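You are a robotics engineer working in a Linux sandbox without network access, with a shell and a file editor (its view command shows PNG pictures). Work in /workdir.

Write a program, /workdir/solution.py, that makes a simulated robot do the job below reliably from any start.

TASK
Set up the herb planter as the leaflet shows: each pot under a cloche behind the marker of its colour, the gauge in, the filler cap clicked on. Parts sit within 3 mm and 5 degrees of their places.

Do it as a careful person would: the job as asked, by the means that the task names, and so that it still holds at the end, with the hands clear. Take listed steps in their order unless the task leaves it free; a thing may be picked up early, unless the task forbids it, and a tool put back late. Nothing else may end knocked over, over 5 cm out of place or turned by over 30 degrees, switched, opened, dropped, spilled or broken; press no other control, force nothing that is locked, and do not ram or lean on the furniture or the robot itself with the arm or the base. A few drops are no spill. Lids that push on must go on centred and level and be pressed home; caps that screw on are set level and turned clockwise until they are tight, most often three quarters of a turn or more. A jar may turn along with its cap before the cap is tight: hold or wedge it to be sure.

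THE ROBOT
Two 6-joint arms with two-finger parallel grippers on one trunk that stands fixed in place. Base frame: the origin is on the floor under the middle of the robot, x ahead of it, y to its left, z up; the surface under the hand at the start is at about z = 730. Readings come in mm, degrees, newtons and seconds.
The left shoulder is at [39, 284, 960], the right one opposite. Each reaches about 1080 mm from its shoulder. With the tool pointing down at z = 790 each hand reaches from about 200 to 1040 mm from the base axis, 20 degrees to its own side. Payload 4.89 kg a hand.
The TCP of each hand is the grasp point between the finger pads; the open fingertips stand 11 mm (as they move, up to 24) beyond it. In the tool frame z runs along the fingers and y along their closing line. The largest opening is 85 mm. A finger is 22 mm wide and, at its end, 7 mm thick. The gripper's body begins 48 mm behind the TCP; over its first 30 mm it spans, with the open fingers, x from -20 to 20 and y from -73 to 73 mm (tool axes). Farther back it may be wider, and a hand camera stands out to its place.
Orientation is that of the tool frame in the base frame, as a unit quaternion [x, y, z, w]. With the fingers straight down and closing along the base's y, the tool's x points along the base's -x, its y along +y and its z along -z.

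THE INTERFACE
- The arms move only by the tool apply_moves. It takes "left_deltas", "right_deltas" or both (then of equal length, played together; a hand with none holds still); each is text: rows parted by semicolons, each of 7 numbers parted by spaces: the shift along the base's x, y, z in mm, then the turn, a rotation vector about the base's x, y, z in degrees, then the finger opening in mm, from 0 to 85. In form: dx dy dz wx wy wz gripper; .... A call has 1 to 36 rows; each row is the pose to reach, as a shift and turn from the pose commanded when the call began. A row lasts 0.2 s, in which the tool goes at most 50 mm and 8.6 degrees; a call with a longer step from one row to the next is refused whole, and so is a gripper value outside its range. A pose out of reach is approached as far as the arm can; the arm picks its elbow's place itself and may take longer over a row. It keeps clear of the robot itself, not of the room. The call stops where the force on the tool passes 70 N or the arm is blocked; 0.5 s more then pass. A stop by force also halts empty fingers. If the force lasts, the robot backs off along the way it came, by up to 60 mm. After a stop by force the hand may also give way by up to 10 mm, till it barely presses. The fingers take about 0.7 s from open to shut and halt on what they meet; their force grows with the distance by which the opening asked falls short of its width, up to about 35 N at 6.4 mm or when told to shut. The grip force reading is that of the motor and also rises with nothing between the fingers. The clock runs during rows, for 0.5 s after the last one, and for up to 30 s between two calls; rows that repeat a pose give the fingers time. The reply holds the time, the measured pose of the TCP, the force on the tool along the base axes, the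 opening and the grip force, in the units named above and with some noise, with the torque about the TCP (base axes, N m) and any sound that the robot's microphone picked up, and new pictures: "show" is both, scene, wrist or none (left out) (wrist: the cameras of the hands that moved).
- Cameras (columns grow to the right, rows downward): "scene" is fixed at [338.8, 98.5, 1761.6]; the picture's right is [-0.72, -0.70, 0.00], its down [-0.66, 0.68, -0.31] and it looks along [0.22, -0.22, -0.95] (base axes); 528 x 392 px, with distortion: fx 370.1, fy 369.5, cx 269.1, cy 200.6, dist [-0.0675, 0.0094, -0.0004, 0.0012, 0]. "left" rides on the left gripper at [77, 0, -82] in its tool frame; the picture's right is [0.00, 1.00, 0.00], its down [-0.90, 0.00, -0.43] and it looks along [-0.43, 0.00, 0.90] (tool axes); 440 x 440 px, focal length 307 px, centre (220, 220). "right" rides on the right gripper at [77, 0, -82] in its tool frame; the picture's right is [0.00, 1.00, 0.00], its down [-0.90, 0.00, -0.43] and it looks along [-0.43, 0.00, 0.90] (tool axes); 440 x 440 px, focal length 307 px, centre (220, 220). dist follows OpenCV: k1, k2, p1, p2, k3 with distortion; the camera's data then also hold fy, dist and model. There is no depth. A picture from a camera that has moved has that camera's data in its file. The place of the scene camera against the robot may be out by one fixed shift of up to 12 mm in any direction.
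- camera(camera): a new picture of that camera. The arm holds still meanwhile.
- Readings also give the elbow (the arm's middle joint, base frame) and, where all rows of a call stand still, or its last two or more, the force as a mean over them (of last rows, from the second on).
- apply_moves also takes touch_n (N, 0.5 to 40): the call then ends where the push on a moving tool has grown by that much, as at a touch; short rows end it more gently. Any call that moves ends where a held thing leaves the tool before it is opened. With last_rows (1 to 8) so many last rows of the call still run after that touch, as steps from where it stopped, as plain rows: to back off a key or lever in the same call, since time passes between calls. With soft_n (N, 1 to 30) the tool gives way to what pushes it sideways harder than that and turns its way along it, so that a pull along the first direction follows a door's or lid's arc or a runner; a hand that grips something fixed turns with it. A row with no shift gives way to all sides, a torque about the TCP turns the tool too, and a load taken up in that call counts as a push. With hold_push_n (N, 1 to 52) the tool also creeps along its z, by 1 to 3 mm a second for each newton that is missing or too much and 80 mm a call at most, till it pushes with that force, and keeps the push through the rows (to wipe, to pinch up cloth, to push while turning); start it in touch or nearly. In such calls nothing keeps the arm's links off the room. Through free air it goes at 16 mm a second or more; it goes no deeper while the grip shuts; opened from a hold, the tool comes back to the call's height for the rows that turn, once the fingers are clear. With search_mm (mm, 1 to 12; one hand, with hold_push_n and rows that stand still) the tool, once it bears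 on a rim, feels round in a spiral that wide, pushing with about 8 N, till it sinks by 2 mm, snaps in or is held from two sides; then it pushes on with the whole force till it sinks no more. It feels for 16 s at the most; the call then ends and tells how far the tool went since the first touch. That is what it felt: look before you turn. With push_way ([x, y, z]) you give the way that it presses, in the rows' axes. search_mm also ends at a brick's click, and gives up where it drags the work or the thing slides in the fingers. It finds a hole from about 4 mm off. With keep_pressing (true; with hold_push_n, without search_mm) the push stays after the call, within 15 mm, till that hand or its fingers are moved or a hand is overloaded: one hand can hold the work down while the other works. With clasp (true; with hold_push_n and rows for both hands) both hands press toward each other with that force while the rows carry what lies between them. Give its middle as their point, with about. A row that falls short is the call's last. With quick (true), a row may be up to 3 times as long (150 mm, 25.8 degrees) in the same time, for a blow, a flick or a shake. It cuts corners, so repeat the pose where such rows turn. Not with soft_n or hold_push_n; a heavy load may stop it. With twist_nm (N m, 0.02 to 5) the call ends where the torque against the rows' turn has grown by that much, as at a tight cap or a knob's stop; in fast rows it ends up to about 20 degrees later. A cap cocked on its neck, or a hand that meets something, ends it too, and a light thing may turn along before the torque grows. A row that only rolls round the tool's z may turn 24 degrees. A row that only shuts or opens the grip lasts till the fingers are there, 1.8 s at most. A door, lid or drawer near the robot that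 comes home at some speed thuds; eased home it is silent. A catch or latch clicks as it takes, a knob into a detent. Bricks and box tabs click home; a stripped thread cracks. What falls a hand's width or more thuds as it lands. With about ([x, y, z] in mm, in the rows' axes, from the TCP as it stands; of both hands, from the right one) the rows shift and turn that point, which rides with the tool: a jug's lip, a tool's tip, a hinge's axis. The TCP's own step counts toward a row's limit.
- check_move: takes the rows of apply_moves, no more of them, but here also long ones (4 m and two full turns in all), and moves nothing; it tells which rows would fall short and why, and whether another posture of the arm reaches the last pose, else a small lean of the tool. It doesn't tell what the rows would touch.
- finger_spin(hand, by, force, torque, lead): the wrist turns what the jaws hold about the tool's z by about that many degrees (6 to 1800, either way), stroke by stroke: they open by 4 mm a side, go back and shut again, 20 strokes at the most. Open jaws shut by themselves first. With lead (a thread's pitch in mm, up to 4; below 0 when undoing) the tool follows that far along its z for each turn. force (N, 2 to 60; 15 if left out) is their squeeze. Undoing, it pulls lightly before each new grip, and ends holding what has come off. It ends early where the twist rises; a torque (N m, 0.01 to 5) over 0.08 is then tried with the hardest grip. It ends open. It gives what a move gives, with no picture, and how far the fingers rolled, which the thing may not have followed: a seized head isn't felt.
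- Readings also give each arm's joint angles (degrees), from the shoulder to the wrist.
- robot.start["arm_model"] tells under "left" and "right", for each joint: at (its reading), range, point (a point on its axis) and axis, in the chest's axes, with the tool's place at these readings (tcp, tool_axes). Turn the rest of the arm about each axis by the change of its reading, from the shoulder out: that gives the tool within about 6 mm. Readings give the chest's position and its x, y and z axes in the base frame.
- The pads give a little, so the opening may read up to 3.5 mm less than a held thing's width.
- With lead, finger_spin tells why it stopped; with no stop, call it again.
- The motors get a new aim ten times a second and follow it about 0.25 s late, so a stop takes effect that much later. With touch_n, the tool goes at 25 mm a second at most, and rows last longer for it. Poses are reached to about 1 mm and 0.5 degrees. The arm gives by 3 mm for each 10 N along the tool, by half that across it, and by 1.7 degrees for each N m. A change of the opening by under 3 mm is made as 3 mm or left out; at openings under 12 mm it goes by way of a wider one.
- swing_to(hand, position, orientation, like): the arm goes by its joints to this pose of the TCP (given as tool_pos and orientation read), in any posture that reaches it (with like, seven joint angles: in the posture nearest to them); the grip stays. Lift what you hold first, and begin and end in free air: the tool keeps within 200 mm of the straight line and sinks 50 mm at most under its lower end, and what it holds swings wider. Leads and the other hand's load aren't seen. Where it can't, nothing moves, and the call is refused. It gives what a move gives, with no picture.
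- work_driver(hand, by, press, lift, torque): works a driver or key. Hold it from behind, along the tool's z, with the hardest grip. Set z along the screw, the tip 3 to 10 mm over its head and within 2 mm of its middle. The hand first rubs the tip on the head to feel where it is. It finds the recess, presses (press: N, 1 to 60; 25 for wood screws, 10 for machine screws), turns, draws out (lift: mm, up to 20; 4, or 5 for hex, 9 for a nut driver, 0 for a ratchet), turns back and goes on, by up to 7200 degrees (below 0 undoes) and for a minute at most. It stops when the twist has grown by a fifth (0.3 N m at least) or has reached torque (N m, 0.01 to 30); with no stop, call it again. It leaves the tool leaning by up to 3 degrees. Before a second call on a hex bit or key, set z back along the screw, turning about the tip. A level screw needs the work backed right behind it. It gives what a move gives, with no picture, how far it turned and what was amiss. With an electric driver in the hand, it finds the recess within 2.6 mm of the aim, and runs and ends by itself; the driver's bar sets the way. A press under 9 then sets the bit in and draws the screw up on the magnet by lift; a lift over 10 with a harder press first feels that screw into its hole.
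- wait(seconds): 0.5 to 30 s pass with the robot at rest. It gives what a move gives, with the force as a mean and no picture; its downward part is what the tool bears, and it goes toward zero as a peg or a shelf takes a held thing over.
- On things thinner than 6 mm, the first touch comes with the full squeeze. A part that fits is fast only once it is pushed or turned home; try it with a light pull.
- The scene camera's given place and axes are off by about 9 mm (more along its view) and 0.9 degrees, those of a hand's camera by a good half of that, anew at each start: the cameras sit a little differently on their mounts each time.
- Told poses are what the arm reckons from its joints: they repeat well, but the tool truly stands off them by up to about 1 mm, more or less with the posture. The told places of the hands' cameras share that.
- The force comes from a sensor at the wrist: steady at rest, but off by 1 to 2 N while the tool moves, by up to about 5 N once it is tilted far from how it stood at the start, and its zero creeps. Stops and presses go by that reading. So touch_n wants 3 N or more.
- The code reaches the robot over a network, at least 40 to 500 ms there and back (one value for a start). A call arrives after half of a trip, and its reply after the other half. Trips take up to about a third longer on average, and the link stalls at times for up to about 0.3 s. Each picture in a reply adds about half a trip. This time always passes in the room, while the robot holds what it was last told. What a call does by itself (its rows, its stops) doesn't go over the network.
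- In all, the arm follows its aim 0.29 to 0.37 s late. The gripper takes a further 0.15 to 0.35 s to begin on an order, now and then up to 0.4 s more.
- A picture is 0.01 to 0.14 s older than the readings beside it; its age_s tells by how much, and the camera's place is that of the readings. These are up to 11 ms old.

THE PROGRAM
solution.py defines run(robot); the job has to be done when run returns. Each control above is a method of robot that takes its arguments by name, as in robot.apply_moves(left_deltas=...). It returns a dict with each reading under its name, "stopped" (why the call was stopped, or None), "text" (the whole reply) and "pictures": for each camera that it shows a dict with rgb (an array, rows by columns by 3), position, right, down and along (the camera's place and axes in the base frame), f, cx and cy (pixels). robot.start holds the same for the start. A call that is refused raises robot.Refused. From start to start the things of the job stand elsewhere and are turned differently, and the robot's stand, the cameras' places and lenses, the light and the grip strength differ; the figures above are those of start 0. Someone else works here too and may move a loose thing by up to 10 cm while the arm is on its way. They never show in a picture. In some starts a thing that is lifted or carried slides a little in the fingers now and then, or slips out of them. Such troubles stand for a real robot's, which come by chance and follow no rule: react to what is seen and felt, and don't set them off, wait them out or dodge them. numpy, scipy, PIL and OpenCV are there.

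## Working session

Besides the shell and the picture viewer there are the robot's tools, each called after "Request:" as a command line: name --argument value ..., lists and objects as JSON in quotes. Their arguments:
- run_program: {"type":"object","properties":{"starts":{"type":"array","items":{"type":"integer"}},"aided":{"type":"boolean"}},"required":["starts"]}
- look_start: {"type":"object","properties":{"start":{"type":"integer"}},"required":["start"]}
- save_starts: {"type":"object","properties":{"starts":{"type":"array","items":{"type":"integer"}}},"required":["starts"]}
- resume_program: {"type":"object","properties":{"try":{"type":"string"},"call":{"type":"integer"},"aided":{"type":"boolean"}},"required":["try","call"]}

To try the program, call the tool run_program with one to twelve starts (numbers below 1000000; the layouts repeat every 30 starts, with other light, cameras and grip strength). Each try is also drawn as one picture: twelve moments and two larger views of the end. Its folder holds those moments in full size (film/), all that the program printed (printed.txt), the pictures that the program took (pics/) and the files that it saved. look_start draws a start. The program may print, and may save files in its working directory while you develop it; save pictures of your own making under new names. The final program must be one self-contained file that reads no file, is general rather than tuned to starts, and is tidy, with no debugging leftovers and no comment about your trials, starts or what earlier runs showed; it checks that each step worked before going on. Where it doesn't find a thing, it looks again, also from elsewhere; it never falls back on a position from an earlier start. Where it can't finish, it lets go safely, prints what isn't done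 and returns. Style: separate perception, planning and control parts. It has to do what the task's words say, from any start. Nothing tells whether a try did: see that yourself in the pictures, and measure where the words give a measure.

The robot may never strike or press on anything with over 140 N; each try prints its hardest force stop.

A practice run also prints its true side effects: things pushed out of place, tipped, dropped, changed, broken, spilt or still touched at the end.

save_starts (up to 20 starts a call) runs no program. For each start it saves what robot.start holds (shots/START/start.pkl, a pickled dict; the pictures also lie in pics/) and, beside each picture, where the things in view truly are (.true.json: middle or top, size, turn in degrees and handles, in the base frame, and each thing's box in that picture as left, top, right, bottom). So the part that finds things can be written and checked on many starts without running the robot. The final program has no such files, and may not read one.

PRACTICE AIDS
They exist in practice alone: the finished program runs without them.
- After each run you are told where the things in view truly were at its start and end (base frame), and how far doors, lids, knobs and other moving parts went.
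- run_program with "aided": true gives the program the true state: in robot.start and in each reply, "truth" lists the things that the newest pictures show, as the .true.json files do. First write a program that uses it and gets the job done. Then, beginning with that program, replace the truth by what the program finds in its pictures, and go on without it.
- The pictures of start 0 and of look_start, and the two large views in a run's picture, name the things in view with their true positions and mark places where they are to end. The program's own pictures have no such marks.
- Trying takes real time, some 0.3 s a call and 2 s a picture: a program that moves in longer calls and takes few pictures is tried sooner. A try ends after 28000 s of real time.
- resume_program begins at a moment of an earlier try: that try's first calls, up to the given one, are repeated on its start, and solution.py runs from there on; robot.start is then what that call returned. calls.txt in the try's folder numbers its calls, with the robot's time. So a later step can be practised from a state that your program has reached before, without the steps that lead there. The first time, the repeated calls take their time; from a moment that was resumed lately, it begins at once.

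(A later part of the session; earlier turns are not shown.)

```bash
cd /workdir && cat dev/src/30_scene.py dev/src/40_kin.py dev/src/50_plan.py
```

```text
# =============================================================================
# Perception: the things on the table
# =============================================================================

WORK_CENTRE, WORK_REACH = (650.0, -170.0), 780.0


@dataclass
class Hold:
    """A thing in the fingers."""
    thing: Thing
    grasp: np.ndarray   # the tool's pose in the thing's frame
    bias: np.ndarray    # what the picture's fit was off by while the thing's pose was still known
    home: np.ndarray    # where the thing stood


class Scene:
    """What is known of the table and the parts."""

    def __init__(self):
        self.trough = Thing("the trough", TROUGH, "beige")
        self.deck = Thing("the deck", DECK, "grey", shift(z=TROUGH_HEIGHT + DECK_PLATE))
        self.cap = Thing("the filler cap", CAP, "teal", shift(*NECK))
        self.pots = [Thing(f"the {colour} pot", POT, colour) for colour in HERB_COLOURS]
        self.markers = [Thing(f"the {colour} marker", MARKER, colour) for colour in HERB_COLOURS]
        self.gauge = Thing("the gauge", GAUGE, "white", shift(*SOCKET, SOCKET_TOP - GAUGE.entry))
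        self.cloches = [Thing(f"cloche {number}", CLOCHE, "green") for number in (1, 2, 3)]
        self.chart = Chart(WORK_CENTRE, WORK_REACH, 5.0)
        self.table_outline = None
        self.arrange(HERB_COLOURS)

    def arrange(self, colours):
        """Gives the herbs their places, in this order toward the filler end."""
        for things in (self.pots, self.markers):
            things.sort(key=lambda thing: colours.index(thing.colour))
        for x, pot, marker, cloche in zip(HOLE_X, self.pots, self.markers, self.cloches):
            pot.place = shift(x, HOLE_Y, -POT.entry)
            marker.place = shift(x, RAIL_Y, RAIL_TOP - MARKER.entry)
            cloche.place = shift(x, HOLE_Y, 0)

    @property
    def parts(self):
        """What goes onto the deck, in the order of the leaflet."""
        return [self.cap, *self.pots, *self.markers, self.gauge, *self.cloches]

    @property
    def things(self):
        return [self.trough, self.deck, *self.parts]

    def others(self, thing):
        return [other for other in self.things if other is not thing and other.pose is not None]

    def obstacles(self, thing):
        """Points on all other things."""
        return np.vstack([other.bulk() for other in self.others(thing)] + [np.zeros((1, 3))])

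    def neighbours(self, thing, view):
        """The loose things near a thing that the view should show."""
        return [other for other in self.others(thing)
                if other.kind in (CAP, POT, CLOCHE) and not other.done and view.shows(other.bulk()).mean() > 0.8
                and norm(origin(other.pose) - origin(thing.pose)) < 200]

    def base_of(self, thing):
        return self.trough if thing is self.deck else self.deck

    def set_pose(self, thing, pose):
        """Notes a thing's pose; what is built together with it moves along."""
        if thing.pose is not None and self.deck.done and thing in (self.trough, self.deck):
            change = pose @ inv(thing.pose)
            for other in self.others(thing):
                if other.done or other is self.trough:
                    other.pose = change @ other.pose
        thing.pose = pose

    # ---- shapes ----

    def edges(self, thing, eye, held):
        if thing is self.trough:
            return trough_edges(eye)
        if thing is not self.deck:
            return part_edges(thing, eye, thing.done, held)
        riders = [(part, inv(thing.pose) @ part.pose) for part in self.parts if part.done]
        groups = deck_edges(eye, thing.done)
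        for part, pose in riders:
            if part.kind in (CAP, POT):
                groups += [edges.moved(pose).where(slice(None, None, 3))
                           for edges in part_edges(part, apply(inv(pose), eye), seated=True)]
        for part, pose in riders:
            groups = [edges.unhidden(eye, part.kind.solids, pose) for edges in groups]
        return groups

    def shape(self, thing, pose, hold=None):
        """A thing's edges as a function of the eye, less what other things hide when it is at about this pose."""
        screens = [(other.kind.solids, other.pose) for other in self.others(thing)
                   if not other.kind.large and not (other.done and thing is self.deck)
                   and norm(origin(other.pose) - origin(pose)) < (260 if thing.kind.large else 130)]
        if hold is not None:
            screens.append((hold[0].kind.solids, hold[1]))

        def edges_from(eye):
            groups = self.edges(thing, eye, False)
            for solids, screen in screens:
                groups = [edges.unhidden(eye, solids, inv(pose) @ screen) for edges in groups]
            return groups
        return edges_from

    # ---- measuring ----

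    def fit(self, thing, views, guess, hold=None, reach=8.0):
        """Fits a thing that stands on its support."""
        kind = thing.kind
        held = None if hold is None else (hold.thing, views[-1].tool @ inv(hold.grasp))
        shape = self.shape(thing, guess, held)
        yaw = 5.0 if kind.symmetry else 0.01
        if thing is self.deck and not thing.done:
            return fit_shape(shape, views, guess, (8, 8, 3, 0.5, 0.5, yaw), reach)
        if not thing.done and kind in (CAP, POT, CLOCHE):
            guess = fit_shape(shape, views, guess, (8, 8, 4, 0.01, 0.01, yaw), reach).pose
            level = min((TABLE_Z, BOARD_Z), key=lambda z: abs(z - guess[2, 3]))
            guess = shift(z=level - guess[2, 3]) @ guess
        return fit_shape(shape, views, guess, (8, 8, 0.01, 0.01, 0.01, yaw), reach)

    def measure(self, thing, views, hold=None):
        """Measures a thing where it was last seen; tells whether it is there."""
        fit = self.fit(thing, views, thing.pose, hold)
        if fit.good:
            self.set_pose(thing, fit.pose)
        return fit.good

    def find(self, thing, views, centre=WORK_CENTRE, reach=WORK_REACH, hold=None):
        """Seeks a thing within reach of the centre; tells whether it was found."""
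        ground = TABLE_Z if thing is self.trough else BOARD_Z
        if thing.done and thing is self.deck:
            ground = thing.pose[2, 3] - DECK.rest
        rated = []
        guesses = (entry for entry in seek(thing, views, centre, reach, ground) if self.plausible(thing, entry[0]))
        for guess, score in itertools.islice(guesses, 5):
            if rated and score < 0.6 * rated[0][1]:
                break
            section = apply(guess, thing.kind.section[0])
            nearest = sorted(views, key=lambda view: norm(view.eye - origin(guess)) - 500 * view.shows(section).mean())
            fit = max((self.fit(thing, [view], guess, hold, 14 if thing.kind.large else 5) for view in nearest[:2]),
                      key=lambda fit: fit.share * fit.good)
            if fit.good:
                rated.append((fit.pose, score, fit.share))
        if rated:
            self.set_pose(thing, max(rated, key=lambda entry: entry[1] + entry[2])[0])
        return bool(rated)

    def plausible(self, thing, pose):
        """Whether a thing may stand at this pose: on the table, and not in another's place."""
        if cv2.pointPolygonTest(self.table_outline, tuple(map(float, pose[:2, 3])), False) < 0:
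            return False
        if thing.kind.large:
            return True
        return all(norm((other.bulk() - origin(pose))[:, :2], axis=1).min() > 13
                   for other in self.others(thing) if not other.kind.large and other.kind is not MARKER)

    def map_table(self, views):
        green = sum(self.chart.chart(view, view.mask("table"), TABLE_Z) for view in views) > 0.5
        solid = cv2.morphologyEx(green.astype(np.uint8), cv2.MORPH_OPEN, np.ones((7, 7), np.uint8))
        contours = cv2.findContours(solid, cv2.RETR_EXTERNAL, cv2.CHAIN_APPROX_SIMPLE)[0]
        if contours:
            hull = cv2.convexHull(max(contours, key=cv2.contourArea))[:, 0]
            self.table_outline = self.chart.point(*hull.T).astype(np.float32)

    def room(self, views):
        """For each cell of the chart, the distance to whatever is neither bare table nor the trough."""
        bare, seen, covered = (np.zeros((self.chart.size,) * 2, bool) for _ in range(3))
        for view in views:
            trough = view.silhouette([apply(self.trough.pose, TROUGH.pieces[0].corners)], 5)
            bare |= self.chart.chart(view, view.mask("table") & ~trough, TABLE_Z) > 0.5
            seen |= self.chart.chart(view, view.unhidden & ~trough, TABLE_Z) > 0.5
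            covered |= self.chart.chart(view, trough, TABLE_Z) > 0.5
        free = cv2.medianBlur((bare | (covered & ~seen)).astype(np.uint8), 3)
        columns, rows = np.clip(self.chart.cells(self.obstacles(self.trough)), 0, self.chart.size - 1).astype(int).T
        free[rows, columns] = 0
        inside, outside = (cv2.distanceTransform(mask, cv2.DIST_L2, 5) for mask in (free, 1 - free))
        return self.chart.cell * (inside - outside)

    def fit_held(self, hold, view):
        """Where a held thing shows; it can have slid only between the pads."""
        thing = hold.thing
        guess = view.tool @ inv(hold.grasp) @ inv(hold.bias)
        leeway = (3, 1, 3, 1, 3, 0.5) if thing.kind.large else (3, 0.5, 3, 0.3, 4, 0.01)
        return fit_shape(lambda eye: self.edges(thing, eye, True), [view], guess, leeway, pivot=thing.kind.grip)
# =============================================================================
# Planning
# =============================================================================

class Kinematics:
    """Tells in which posture an arm reaches a pose, from the robot's model of it."""
    MARGIN = np.array([8.0, 8.0, 12.0, 8.0, 8.0, 6.0])

    def __init__(self, start, side):
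        model = start["arm_model"][side]
        chest = shift(*start["chest position"])
        chest[:3, :3] = np.array(start["chest axes"]).T
        self.used = [i for i, axis in enumerate(model["axis"]) if any(axis)]
        self.axes = unit(np.array(model["axis"])[self.used] @ chest[:3, :3].T)
        self.points = apply(chest, np.array(model["point"])[self.used])
        self.home = np.array(model["at"])[self.used]
        limits = np.array(model["range"])[self.used]
        self.low, self.high = limits[:, 0] + self.MARGIN, limits[:, 1] - self.MARGIN
        tool = shift(*model["tcp"])
        tool[:3, :3] = np.array(model["tool_axes"]).T
        self.tool = chest @ tool
        self.base = self.points[0]

    def _forward(self, angles):
        pose, axes, points = np.eye(4), [], []
        for axis, point, angle in zip(self.axes, self.points, angles - self.home):
            axes.append(pose[:3, :3] @ axis)
            points.append(apply(pose, point))
            joint = turn(*(axis * angle))
            joint[:3, 3] = point - joint[:3, :3] @ point
            pose = pose @ joint
        return pose @ self.tool, np.array(axes), np.array(points)

    def solve(self, target):
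        """The joint angles for this pose of the TCP, or None where it is out of easy reach."""
        angles = self.home.copy()
        for _ in range(25):
            pose, axes, points = self._forward(angles)
            error = np.r_[target[:3, 3] - pose[:3, 3], 200 * np.cross(pose[:3, 2], target[:3, 2])]
            if norm(error) < 0.5:
                roll = rotvec(target @ inv(pose)) @ axes[5]
                angles[5] = wrap(angles[5] + roll)
                return angles if self.low[5] <= angles[5] <= self.high[5] else None
            spin = axes[:5] - np.outer(axes[:5] @ pose[:3, 2], pose[:3, 2])
            slopes = np.c_[np.cross(axes[:5], pose[:3, 3] - points[:5]), 200 * spin].T
            change = np.degrees(np.linalg.solve(slopes.T @ slopes + 25 * np.eye(5), slopes.T @ error))
            change /= max(1.0, abs(change).max() / 25)
            moved = np.clip(angles[:5] + change, self.low[:5], self.high[:5])
            if abs(moved - angles[:5]).max() < 0.002:
                break
            angles[:5] = moved
        return None

    def heading(self, point):
        """The direction in which the arm points to reach this point."""
        return np.degrees(np.arctan2(point[1] - self.base[1], point[0] - self.base[0]))
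SIDE_SIGN = {"left": 1.0, "right": -1.0}
TRAVEL_Z = 930.0        # the empty hand passes over everything at this height of the TCP
TROUGH_LIFT = 18.0
WORK_SITE = (420.0, -20.0)


def park_pose(side):
    return shift(420, 570 * SIDE_SIGN[side], 1020) @ DOWN


def survey_poses(side, round_number):
    """Four poses from which a hand sees its half of the table; each round gives other ones."""
    ahead, aside = ((0, 0), (90, -90), (-60, 110))[round_number % 3]
    inner, outer = (-40, 230) if side == "left" else (-310, -590)
    stations = [(350, outer, 0), (650, outer, -12), (630, inner, -12), (350, inner, 0)]
    return [shift(x + ahead, y + aside, 1070) @ turn(y=pitch) @ DOWN for x, y, pitch in stations]


def facing_pose(point, distance, pitch):
    """The pose at which a hand's camera sees a point from the robot's side, clear of the fingers."""
    tool = turn(y=pitch) @ DOWN
    camera = tool @ MOUNT @ turn(x=8)
    return shift(*(point - distance * camera[:3, 2] - origin(camera))) @ tool


def at_height(pose, z):
    return shift(z=z - pose[2, 3]) @ pose


def overview_pose(thing, grasp):
    """From where a thing and its neighbours are seen first; a marker is seen from the side."""
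    if thing.kind is TROUGH:
        return at_height(thing.pose @ shift(y=-grasp[1, 3]) @ grasp, TRAVEL_Z)
    roll = -55 if thing.kind is MARKER else 0
    return at_height(thing.pose @ turn(z=roll) @ grasp, TRAVEL_Z - 40 * (thing.kind is MARKER))


def within_reach(kinematics, pose):
    """The pose, drawn toward the arm's base as far as it takes to reach it."""
    inward = unit((kinematics.base - origin(pose)) * [1, 1, 0])
    for distance in range(0, 300, 15):
        if kinematics.solve(shift(*(distance * inward)) @ pose) is not None:
            return shift(*(distance * inward)) @ pose
    return pose


def clearance(tool, gap, obstacles):
    """How far the hand at this pose stays from the obstacles."""
    local = apply(inv(tool), obstacles)
    local = local[norm(local - [0, 0, -50], axis=1) < 170][:, None]
    boxes = np.vstack([finger_boxes(gap), BODY_BOXES])
    return norm(np.maximum(np.maximum(boxes[:, 0] - local, local - boxes[:, 1]), 0), axis=2).min(initial=99)


def hand_cost(kinematics, tool, gap, obstacles):
    """Lower for a hand pose with more room and a wrist nearer to the middle of its range."""
    room = clearance(tool, gap, obstacles)
    roll = wrap(yaw_of(tool @ DOWN) - kinematics.heading(origin(tool)))
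    return np.inf if room < 1.5 else 3 * max(0.0, 12 - room) + 0.03 * abs(roll)


def cheapest_in_reach(options):
    """Of options that are each a cost, an arm's kinematics, its poses and a result, the best result in reach."""
    for cost, kinematics, poses, result in sorted(options, key=lambda option: option[0]):
        if cost < np.inf and all(kinematics.solve(pose) is not None for pose in poses):
            return result
    return None


def carry_height(kind, obstacles):
    """The height of a carried thing's frame at which it passes over the obstacles."""
    return max(obstacles[:, 2].max(), BOARD_Z + 60) + 14 + kind.rest


def grasp_pose(kind, flip, lean):
    """The tool's pose in the frame of a part that it holds, leaning about its closing line."""
    contact = 5.0
    rise = contact + 0.7 * PAD_HALF * abs(np.sin(np.radians(lean)))
    return (shift(*kind.grip) @ shift(z=rise) @ turn(z=flip) @ turn(y=lean)
            @ shift(z=tip_reach(kind.width) - contact) @ DOWN)


@dataclass
class Grip:
    spin: float         # the turn of the thing's frame, within its symmetry, that the grasp refers to
    grasp: np.ndarray
    opening: float


def plan_grip(kinematics, thing, obstacles, goal=None):
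    """How this arm takes a thing, such that it also reaches the goal, if one is given; None if it cannot."""
    kind = thing.kind
    spins = np.arange(0, 360, kind.symmetry or 15) if kind is not MARKER else [0]
    lift = TROUGH_LIFT if kind is TROUGH else carry_height(kind, obstacles) - thing.pose[2, 3]
    options = []
    for spin, flip, lean, spare in itertools.product(spins, (0, 180) if kind.symmetry else (0,),
                                                     (0, -7, -14, -21, -28, 14), (24, 12)):
        grip = Grip(spin, grasp_pose(kind, flip, lean), min(FULL_OPENING, kind.width + spare))
        tool = thing.pose @ turn(z=spin) @ grip.grasp
        poses = [tool, shift(z=max(lift, 55)) @ tool] + ([] if goal is None else [goal @ turn(z=spin) @ grip.grasp])
        cost = hand_cost(kinematics, tool, grip.opening, obstacles) + 0.5 * abs(lean) + 0.5 * (24 - spare)
        options.append((cost, kinematics, poses, grip))
    return cheapest_in_reach(options)


def plan_spin(kinematics, hold, seat, obstacles):
    """The turn about its axis with which a held thing best goes into its seat; None if the arm cannot."""
    kind = hold.thing.kind
    lift = carry_height(kind, obstacles) - seat[2, 3]
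    dislike = {spin: 0 for spin in range(0, 360, 15)} if not kind.symmetry else {0: 0, 180: 30}
    options = []
    for spin in dislike:
        tool = seat @ turn(z=spin) @ hold.grasp
        cost = hand_cost(kinematics, tool, kind.width + 10, obstacles) + dislike[spin]
        options.append((cost, kinematics, [tool, shift(z=lift) @ tool], spin))
    return cheapest_in_reach(options)


class TroughPlanner:
    """Finds a free place for the trough, square in front of the robot, and a way to it over the bare table."""

    def __init__(self, chart, room):
        self.chart, self.room = chart, room
        self.outline = resample(planter_outline(0), 25.0)[0]

    def crowding(self, state, wanted):
        """How far the trough at this x, y and yaw falls short of the wanted room."""
        points = apply(shift(*state[:2]) @ turn(z=state[2]), self.outline)
        columns, rows = np.clip(self.chart.cells(points).round(), 0, self.chart.size - 1).astype(int).T
        return max(0.0, wanted - self.room[rows, columns].min())

    def site(self, arms):
        """The pose of the site, with the deck's rail toward the robot."""
        states = itertools.product(np.arange(320, 700, 10), np.arange(-200, 120, 20), [-90])
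        for state in sorted(states, key=lambda s: 20 * self.crowding(s, 65) + norm(np.subtract(s[:2], WORK_SITE))):
            pose = shift(*state[:2], TABLE_Z) @ turn(z=state[2])
            ends = [at_height(shift(*apply(pose, (x, 0, 0))) @ DOWN, z)
                    for x in (-HALF_LENGTH, HALF_LENGTH) for z in (TROUGH_HEIGHT + TABLE_Z, 1000)]
            if all(kinematics.solve(end) is not None for kinematics in arms for end in ends):
                return pose if self.crowding(state, 10) == 0 else None
        return None

    def route(self, kinematics, start, site, grasp):
        """The trough's poses along the way with the most room, or None where the arm cannot follow any."""
        first = np.r_[start[:2, 3], yaw_of(start)]
        options = []
        for turning in wrap(yaw_of(site) - first[2], 180) + np.array([-180, 0, 180]):
            last = np.r_[site[:2, 3], first[2] + turning]
            for back, aside, share in itertools.product((0, 40, 80), (-60, -30, 0, 30, 60), (0, 0.25, 0.5, 0.75, 1)):
                loose = first + (-back, aside, share * turning)
                for bend in (0, 0.5, 1):
                    drawn = np.array([last[0], loose[1], loose[2] + bend * (last[2] - loose[2])])
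                    states = [first, loose, drawn, last]
                    way = np.vstack([np.linspace(a, b, 6)[1:] for a, b in zip(states, states[1:])])
                    cost = (sum(self.crowding(state, 45) ** 2 for state in way)
                            + 2 * abs(turning) + norm(np.diff(states, axis=0)[:, :2], axis=1).sum())
                    poses = [shift(x, y, TABLE_Z + TROUGH_LIFT) @ turn(z=yaw) for x, y, yaw in states[1:]]
                    options.append((cost, kinematics, [pose @ grasp for pose in poses], poses))
        return cheapest_in_reach(options)
```

```bash
cd /workdir && cat dev/src/60_arm.py dev/src/70_job.py dev/rec.py
```

```text
# =============================================================================
# Control: an arm
# =============================================================================

class Setback(Exception):
    """A step did not go as it should; the message tells how."""


class Arm:
    """One arm with its gripper and camera."""
    TOUCH_N = 4.0

    def __init__(self, robot, side):
        self.robot, self.side = robot, side
        self.kinematics = Kinematics(robot.start, side)
        self.camera = Camera()
        self.opening = FULL_OPENING
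        self.hold = None
        self.heard = ""
        self._read(robot.start)

    def _read(self, reply):
        self.pose = shift(*reply[self.side + "_tool_pos"])
        self.pose[:3, :3] = Rotation.from_quat(reply[self.side + "_orientation"]).as_matrix()
        self.gap = float(reply[self.side + "_finger_gap"])
        self.force = np.array(reply.get(self.side + "_mean force", reply[self.side + "_contact_force"]), float)
        self.joints = np.array(reply[self.side + "_joint angles"], float)[self.kinematics.used]
        self.heard += " " + str(reply.get("heard", ""))
        return reply

    def send(self, rows, **options):
        """Plays rows of a shift and a turn; tells whether a touch ended them."""
        text = "; ".join(" ".join("%.3f" % value for value in (*row, self.opening)) for row in rows)
        stopped = self._read(self.robot.apply_moves(**{self.side + "_deltas": text}, **options))["stopped"]
        if stopped and "left the tool" in stopped:
            raise Setback("it slipped out of the fingers")
        if stopped and not options:
            raise Setback(stopped)
        return bool(stopped)

    def look(self):
        return View(self.robot.camera(camera=self.side)["pictures"][self.side], self.camera, self.gap)

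    def move(self, target, step=40.0):
        """Goes to a pose in a straight line, rolling the way that the wrist allows."""
        start = self.pose
        travel = origin(target) - origin(start)
        yaw = wrap(yaw_of(target @ inv(start)))
        goal = self.kinematics.solve(target) if abs(yaw) > 45 else None
        if goal is not None:
            swing = (goal[0] - self.joints[0]) * self.kinematics.axes[0][2]
            roll = (goal[5] - self.joints[5]) * np.sign(self.kinematics.axes[5][2])
            yaw += 360 * round((swing + roll - yaw) / 360)
        lean = rotvec(turn(z=-yaw) @ target @ inv(start))
        count = int(np.ceil(1.3 * max(norm(travel) / step, (abs(yaw) + norm(lean)) / min(8.0, step / 4), 0.1)))
        shares = np.interp(np.arange(1, count + 1) / count, (0, 0.15, 0.85, 1), (0, 0.06, 0.94, 1))
        done = 0.0
        for begin in range(0, count, 20):
            base = turn(z=done * yaw) @ turn(*(done * lean))
            rows = [np.r_[(share - done) * travel, rotvec(turn(z=share * yaw) @ turn(*(share * lean)) @ inv(base))]
                    for share in shares[begin:begin + 20]]
            done = shares[begin:begin + 20][-1]
            self.send(rows + rows[-1:] * int(done == 1.0))

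    def is_at(self, target, tolerance):
        return (norm(origin(target) - origin(self.pose)) < tolerance
                and norm(rotvec(target @ inv(self.pose))) < tolerance)

    def travel(self, target, height=TRAVEL_Z, step=40.0):
        """Goes to a pose by way of this height at least."""
        rise, over = (at_height(pose, max(height, pose[2, 3])) for pose in (self.pose, target))
        for pose in (rise, over, target):
            if not self.is_at(pose, 2.0):
                self.move(pose, step)

    def settle(self, target):
        """Goes to a pose close by and takes out what the arm misses it by."""
        for _ in range(3):
            if not self.is_at(target, 0.25):
                self.move(target, step=15.0)

    def slide(self, travel, step=10.0, **options):
        """Shifts the tool from where it is commanded to be; tells whether a touch ended that."""
        count = max(1, int(np.ceil(norm(travel) / step)))
        for begin in range(0, count, 34):
            rows = [np.r_[np.multiply(travel, (k + 1) / count), 0, 0, 0] for k in range(min(34, count - begin))]
            if self.send(rows + rows[-1:], **options):
                return True
        return False

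    def lower(self, depth, step):
        """Goes straight down; tells whether a touch ended that."""
        return self.slide((0, 0, -depth), step, touch_n=self.TOUCH_N)

    def grip(self, opening):
        self.opening = float(np.clip(opening, 0, FULL_OPENING))
        self.send([np.zeros(6)] * 3)
# =============================================================================
# Control: the job
# =============================================================================

class Lost(Setback):
    def __init__(self, thing):
        super().__init__(f"{thing.name} is not where it was")
        self.thing = thing


class Job:
    TRIES = 2

    def __init__(self, robot):
        self.robot = robot
        self.arms = [Arm(robot, side) for side in SIDE_SIGN]
        self.scene = Scene()
        self.surveys = 0
        self.site = None

    # ---- the whole ----

    def run(self):
        scene = self.scene
        for arm in self.arms:
            view = View(self.robot.start["pictures"][arm.side], arm.camera, arm.gap)
            seek_fingers(view)
        self.views = self.survey()
        for thing in scene.things:
            scene.find(thing, self.views)
        self.study_leaflet(self.views)
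        if not self.attempt(scene.trough, self.draw_trough) or not self.attempt(scene.deck, self.put_in):
            return
        for part in scene.parts:
            self.attempt(part, self.put_in)

    def attempt(self, thing, step):
        lost = None
        for _ in range(self.TRIES):
            try:
                if lost is not None or thing.pose is None:
                    self.search(lost or thing)
                step(thing)
                return True
            except Setback as setback:
                print(f"{thing.name}: {setback}")
                self.let_go()
                lost = getattr(setback, "thing", None)
        return False

    def let_go(self):
        for arm in self.arms:
            if arm.hold is not None:
                arm.hold.thing.pose = arm.pose @ inv(arm.hold.grasp)
                arm.hold = None
                arm.grip(min(FULL_OPENING, arm.gap + 20))
                arm.move(at_height(arm.pose, max(TRAVEL_Z, arm.pose[2, 3])))

    def finish(self):
        self.let_go()
        for arm in self.arms:
            self.park(arm)
        for thing in self.scene.things:
            if not thing.done:
                print(f"Not done: {thing.name} is not in its place.")

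    def park(self, arm):
        if not arm.is_at(park_pose(arm.side), 5.0):
            arm.move(at_height(arm.pose, max(TRAVEL_Z, arm.pose[2, 3])))
            arm.opening = FULL_OPENING
            arm.travel(park_pose(arm.side))

    def make_way_for(self, arm):
        for other in self.arms:
            if other is not arm:
                self.park(other)

    # ---- looking ----

    def look_from(self, arm, pose):
        arm.travel(within_reach(arm.kinematics, pose))
        return arm.look()

    def survey(self):
        """Views of the whole table, from other places each time."""
        views = []
        for arm in self.arms:
            self.make_way_for(arm)
            arm.opening = FULL_OPENING
            own = [self.look_from(arm, pose) for pose in survey_poses(arm.side, self.surveys)]
            if self.surveys == 0:
                arm.camera.balance(own)
            views += own
        self.surveys += 1
        if self.scene.table_outline is None:
            self.scene.map_table(views)
        return views

    def study_leaflet(self, views):
        """Takes the order of the herbs from the leaflet's view from above."""
        for attempt in range(3):
            for view in self.survey() if attempt else views:
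                panel = leaflet_panel(view)
                if panel is None:
                    continue
                middle = view.on_plane(np.argwhere(panel).mean(0)[::-1], TABLE_Z + 40)
                arm = min(self.arms, key=lambda arm: norm(arm.kinematics.base - middle))
                self.make_way_for(arm)
                colours = read_leaflet(self.look_from(arm, facing_pose(middle, 330, -15))) or read_leaflet(view)
                if colours:
                    self.scene.arrange(colours)
                    return
        print("The leaflet could not be read; the pots are only matched to their markers.")

    def calibrate(self, arm):
        """Calibrates an arm's camera on the deck, which it sees from three sides."""
        deck = self.scene.deck
        self.make_way_for(arm)
        arm.opening = FULL_OPENING
        views = []
        for roll in (-85, 85, 0):
            yaw = arm.kinematics.heading(origin(deck.pose)) + roll
            pose = shift(*origin(deck.pose)) @ shift(z=150) @ turn(z=yaw) @ DOWN
            arm.travel(within_reach(arm.kinematics, pose), pose[2, 3])
            views.append(arm.look())
        self.locate(deck, views[-1:])
        before = arm.camera.offset
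        if calibrate(views, self.scene.shape(deck, deck.pose), deck.pose) < 0.7:
            arm.camera.offset = before
            raise Setback("the views of the deck do not agree")
        arm.camera.calibrated = True
        self.scene.measure(deck, views)

    def locate(self, thing, views, hold=None):
        """Measures a thing in new views, at or near where it was; tells how far off that it is."""
        before = origin(thing.pose)
        if not (self.scene.measure(thing, views, hold) or self.scene.find(thing, views[-1:], before, 130, hold)):
            raise Lost(thing)
        return norm(origin(thing.pose) - before)

    def search(self, thing):
        """Seeks a lost thing, first around where it was, then all over the table."""
        if thing.pose is not None:
            last = origin(thing.pose)
            arm = min(self.arms, key=lambda arm: norm((arm.kinematics.base - last)[:2]))
            self.make_way_for(arm)
            arm.opening = FULL_OPENING
            views = [self.look_from(arm, shift(last[0] - 30, last[1] + aside, 1000) @ DOWN) for aside in (-60, 60)]
            if self.scene.find(thing, views, last, 220):
                return
        if not self.scene.find(thing, self.survey()):
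            raise Setback("it is nowhere to be seen")

    # ---- taking ----

    def choose_arm(self, thing, goal):
        obstacles = self.scene.obstacles(thing)
        for arm in sorted(self.arms, key=lambda arm: norm((arm.kinematics.base - origin(thing.pose))[:2])):
            if plan_grip(arm.kinematics, thing, obstacles, goal) is not None:
                return arm
        raise Setback("no hand can get at it")

    def aim(self, arm, thing, goal):
        """Brings the open hand over a thing, measures it from there and returns the grasp."""
        scene, views = self.scene, []
        for _ in range(6):
            grip = plan_grip(arm.kinematics, thing, scene.obstacles(thing), goal)
            if grip is None:
                raise Setback("the hand cannot get at it")
            thing.pose = thing.pose @ turn(z=grip.spin)
            above = shift(z=55) @ thing.pose @ grip.grasp
            if views:
                arm.opening = grip.opening
                arm.travel(above, TRAVEL_Z if norm((origin(above) - origin(arm.pose))[:2]) > 30 else above[2, 3])
                views.append(arm.look())
            else:
                arm.opening = FULL_OPENING
                views.append(self.look_from(arm, overview_pose(thing, grip.grasp)))
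            if self.locate(thing, views[-2:]) > 6.0:
                views = views[-1:]
            elif len(views) > 1:
                return grip.grasp
            for other in scene.neighbours(thing, views[-1]):
                scene.measure(other, views[-1:]) or scene.find(other, views[-1:], origin(other.pose), 130)
        raise Setback("it does not stay in one place")

    def pick(self, arm, thing, goal=None):
        kind = thing.kind
        grasp = self.aim(arm, thing, goal)
        target = thing.pose @ grasp
        arm.settle(at_height(target, arm.pose[2, 3]))
        if arm.lower(arm.pose[2, 3] - target[2, 3], 4.0):
            arm.slide((0, 0, 60))
            raise Setback("a finger met something on the way down")
        arm.settle(target)
        opening = arm.opening
        arm.grip(0)
        view = arm.look()
        pose = thing.pose if kind.large else thing.pose @ shift(y=(inv(thing.pose) @ view.tool)[1, 3])
        hold = Hold(thing, inv(pose) @ view.tool, np.eye(4), thing.pose)
        fit = self.scene.fit_held(hold, view)
        if not -3.5 < arm.gap - kind.width < 2.0 or arm.gap < 1.0:
            gap = arm.gap
            arm.grip(opening)
            arm.slide((0, 0, 60))
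            raise Setback(f"the fingers shut to {gap:.0f} mm")
        if fit.good and kind.large:
            hold.grasp = inv(fit.pose) @ view.tool
        elif fit.good:
            hold.bias = inv(fit.pose) @ pose
        arm.hold, thing.pose, thing.done = hold, None, False
        return hold

    def release(self, arm, pose):
        """Lets go of a thing that now stands at this pose, and rises."""
        thing = arm.hold.thing
        arm.hold, thing.pose = None, pose
        arm.grip(max(14.0, thing.kind.width + 9))
        arm.slide((0, 0, 25), 6.0)
        arm.slide((0, 0, 50), 25.0)

    # ---- the steps ----

    def draw_trough(self, trough):
        """Carries the trough, low over the table, to where both arms reach all of it."""
        planner = TroughPlanner(self.scene.chart, self.scene.room(self.views))
        site = planner.site([arm.kinematics for arm in self.arms])
        if site is None:
            raise Setback("there is no free place for it")
        arm = self.choose_arm(trough, None)
        self.make_way_for(arm)
        hold = self.pick(arm, trough)
        route = planner.route(arm.kinematics, hold.home, site, hold.grasp)
        arm.slide((0, 0, TROUGH_LIFT), 5.0)
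        for pose in route:
            arm.move(pose @ hold.grasp, 25.0)
        arm.lower(TROUGH_LIFT + 1, 2.0)
        self.release(arm, site)
        trough.done = True

    def watch(self, arm, hold, base):
        """Measures both the held thing and the part that takes it."""
        view = arm.look()
        fit = self.scene.fit_held(hold, view)
        return self.locate(base, [view], hold)

    def put_in(self, thing):
        """Takes a part and puts it into its seat."""
        scene, kind = self.scene, thing.kind
        base = scene.base_of(thing)
        goal = base.pose @ thing.place if thing is scene.deck else None
        arm = self.choose_arm(thing, goal)
        if not arm.camera.calibrated:
            self.calibrate(arm)
        self.make_way_for(arm)
        if thing is scene.deck:
            self.locate(base, [self.look_from(arm, at_height(base.pose @ turn(z=90) @ shift(y=y) @ DOWN, 930)) for y in (-70, 70)])
        hold = self.pick(arm, thing, goal)
        obstacles = scene.obstacles(thing)
        spin = 0 if thing is scene.deck else plan_spin(arm.kinematics, hold, base.pose @ thing.place, obstacles)
        if spin is None:
            raise Setback("the hand cannot get at its seat")

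        def seat():
            return base.pose @ thing.place @ turn(z=spin)

        def tool_over(height, aside=0.0):
            return seat() @ shift(y=aside, z=height) @ hold.grasp

        def height():
            return (inv(seat()) @ arm.pose @ inv(hold.grasp))[2, 3]

        high = carry_height(kind, obstacles) - seat()[2, 3]
        aside = 115.0 if thing is scene.deck else 0.0
        arm.slide((0, 0, 32), 5.0)
        arm.travel(tool_over(high, aside), tool_over(high)[2, 3], 30.0)
        self.watch(arm, hold, base)
        arm.move(tool_over(high), 20.0)
        for attempt in range(3):
            arm.move(tool_over(kind.entry + 8), 15.0)
            if thing is not scene.deck:
                self.watch(arm, hold, base)
            arm.settle(tool_over(kind.entry + 3))
            if not arm.lower(8, 1.0) and not (height() > 5 and arm.lower(height() - 3, 2.5)):
                arm.lower(height() + 1.5, 1.0)
            if 2.0 < height() < kind.entry - 1:
                arm.slide((0, 0, -height() - 3), 1.0, touch_n=10)
            if height() < 3.5:
                break
        else:
            raise Setback("it does not go into its seat")
        arm.heard = ""
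        self.release(arm, seat())
        thing.done = True
        if thing is scene.cap:
            self.press_cap(arm)
        self.check(arm, thing)

    def press_cap(self, arm):
        """Presses on the cap with the shut fingers till it snaps on."""
        cap = self.scene.cap
        arm.grip(0)
        arm.move(cap.pose @ shift(z=CAP_TOP + tip_reach(0) + 5) @ DOWN, 15.0)
        unloaded = arm.force[2]
        arm.lower(10, 1.0)
        pushed = 0.0
        while "snap" not in arm.heard and arm.force[2] - unloaded < 52 and pushed < 24:
            arm.slide((0, 0, -3), 1.0)
            pushed += 3
        arm.slide((0, 0, pushed + 45), 8.0)
        if "snap" not in arm.heard:
            raise Setback("it did not snap on")

    def check(self, arm, thing):
        """Looks whether a part sits in its seat."""
        scene = self.scene
        base = scene.base_of(thing)
        arm.opening = FULL_OPENING
        arm.move(at_height(arm.pose, max(TRAVEL_Z, arm.pose[2, 3])))
        view = arm.look()
        if thing is scene.deck:
            self.locate(thing, [view])
            return
        self.locate(base, [view])
        fit = scene.fit(thing, [view], thing.pose)
        off = norm(origin(inv(base.pose @ thing.place) @ fit.pose))
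        if fit.good and off > 2.8:
            thing.done = False
            raise Setback("it does not sit in its seat")
        thing.pose = fit.pose


def run(robot):
    job = Job(robot)
    try:
        job.run()
    except (Setback, robot.Refused) as trouble:
        print(f"Stopped early: {trouble}")
    job.finish()
# ---- dev only: recording ----
import pickle as _pk, time as _time, builtins as _bi
_N=[0]; _LOG=open('log.txt','w'); _T={'truth':None,'time':0,'calls':0}
def _log(*a): _bi.print('[%d %.0fs]'%(_T['calls'],_T['time']),*a,file=_LOG,flush=True)
def print(*a): _log('PRINT',*a); _bi.print(*a)
def P(T): return '(%.1f %.1f %.1f yaw %.1f tilt %.1f)'%(*T[:3,3],yaw_of(T),tilt_of(T))
def _look(self):
    o=self.robot.camera(camera=self.side); pic=o["pictures"][self.side]; _N[0]+=1; _T['calls']+=1
    _T['truth']=o.get('truth')
    h=self.hold
    _pk.dump(dict(pic=pic,mount=self.camera.offset.copy(),gain=self.camera.gain,gap=self.gap,side=self.side,truth=o.get('truth'),
        hold=h and (h.thing.name,h.grasp,h.bias),things=[(t.name,t.pose,t.done) for t in _T['job'].scene.things]),open('v%03d.pkl'%_N[0],'wb'))
    v=View(pic,self.camera,self.gap); v.n=_N[0]; v.truth=o.get('truth'); _log('look v%03d'%v.n,self.side,P(self.pose@DOWN),'gap',self.gap)
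    _changes(o.get('truth'))
    return v
Arm.look=_look
_SEEN={}
def _changes(tr):
    for t in tr or []:
        k=t['name']; c=np.array(t['centre']); old=_SEEN.setdefault(k,[])
        near=[o for o in old if norm(o[0]-c)<4 and abs(o[1]-t['tilt'])<4]
        if not near:
            if len(old)>=(3 if k=='cloche' else 1): _log('   TRUE',k,t['centre'],'yaw',t['yaw'],'tilt',t['tilt'])
            old.append((c,t['tilt']))
_read0=Arm._read
def _read(self,r):
    _read0(self,r); _T['time']=r['time']; _T['calls']+=1
    if r.get('stopped') or r.get('heard'): _log('   STOP' if r.get('stopped') else '   ',(r.get('stopped') or '')[:90],r.get('heard',''),P(self.pose@DOWN),self.force,'gap',self.gap)
    return r
Arm._read=_read
def _true(th,view,pose):
    if not getattr(view,'truth',None): return None
    key='cloche' if th.kind is CLOCHE else th.name.split()[-1]
    c=[t for t in view.truth if t['name'].endswith(key) and (th.kind not in (POT,MARKER) or t['name'].startswith(th.colour))]
    if not c: return None
    t=min(c,key=lambda t:norm(np.array(t['centre'])-origin(pose)))
    mid=apply(pose,(0,0,2.5 if th.kind is DECK else t['size'][2]/2))
    return 'err %s'%(mid-t['centre']).round(1)+(' yaw %.1f'%wrap(yaw_of(pose)-t['yaw'],th.kind.symmetry) if th.kind.symmetry else '')+(' ttilt %d'%t['tilt'] if t['tilt'] else '')
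_fit0=Scene.fit
def _fit(self,thing,views,guess,*a,**k):
    f=_fit0(self,thing,views,guess,*a,**k); _log('   fit',thing.name,[getattr(v,'n',0) for v in views],P(f.pose),'%.2f/%d'%(f.share,f.count),_true(thing,views[-1],f.pose) or ''); return f
Scene.fit=_fit
_fh0=Scene.fit_held
def _fh(self,hold,view):
    f=_fh0(self,hold,view); d=hold.grasp@inv(view.tool)@f.pose@hold.bias
    _log('   held',hold.thing.name,'change',origin(d).round(1),rotvec(d).round(1),'%.2f/%d'%(f.share,f.count),'GRASP',_true(hold.thing,view,view.tool@inv(hold.grasp)) or '','tilt %.0f'%tilt_of(view.tool@inv(hold.grasp))); return f
Scene.fit_held=_fh
_init0=Job.__init__
def _init(self,robot): _T['job']=self; _T['calls']=-2; _init0(self,robot); _changes(robot.start.get('truth'))
Job.__init__=_init
_att0=Job.attempt
def _att(self,thing,*a): _log('=====',thing.name); return _att0(self,thing,*a)
Job.attempt=_att
_rel0=Job.release
def _rel(self,arm,pose,*a,**k):
    d=inv(pose)@arm.pose@inv(arm.hold.grasp); _log('   release at',origin(d).round(1),'tilt %.1f'%tilt_of(d),'F',arm.force); return _rel0(self,arm,pose,*a,**k)
Job.release=_rel
```

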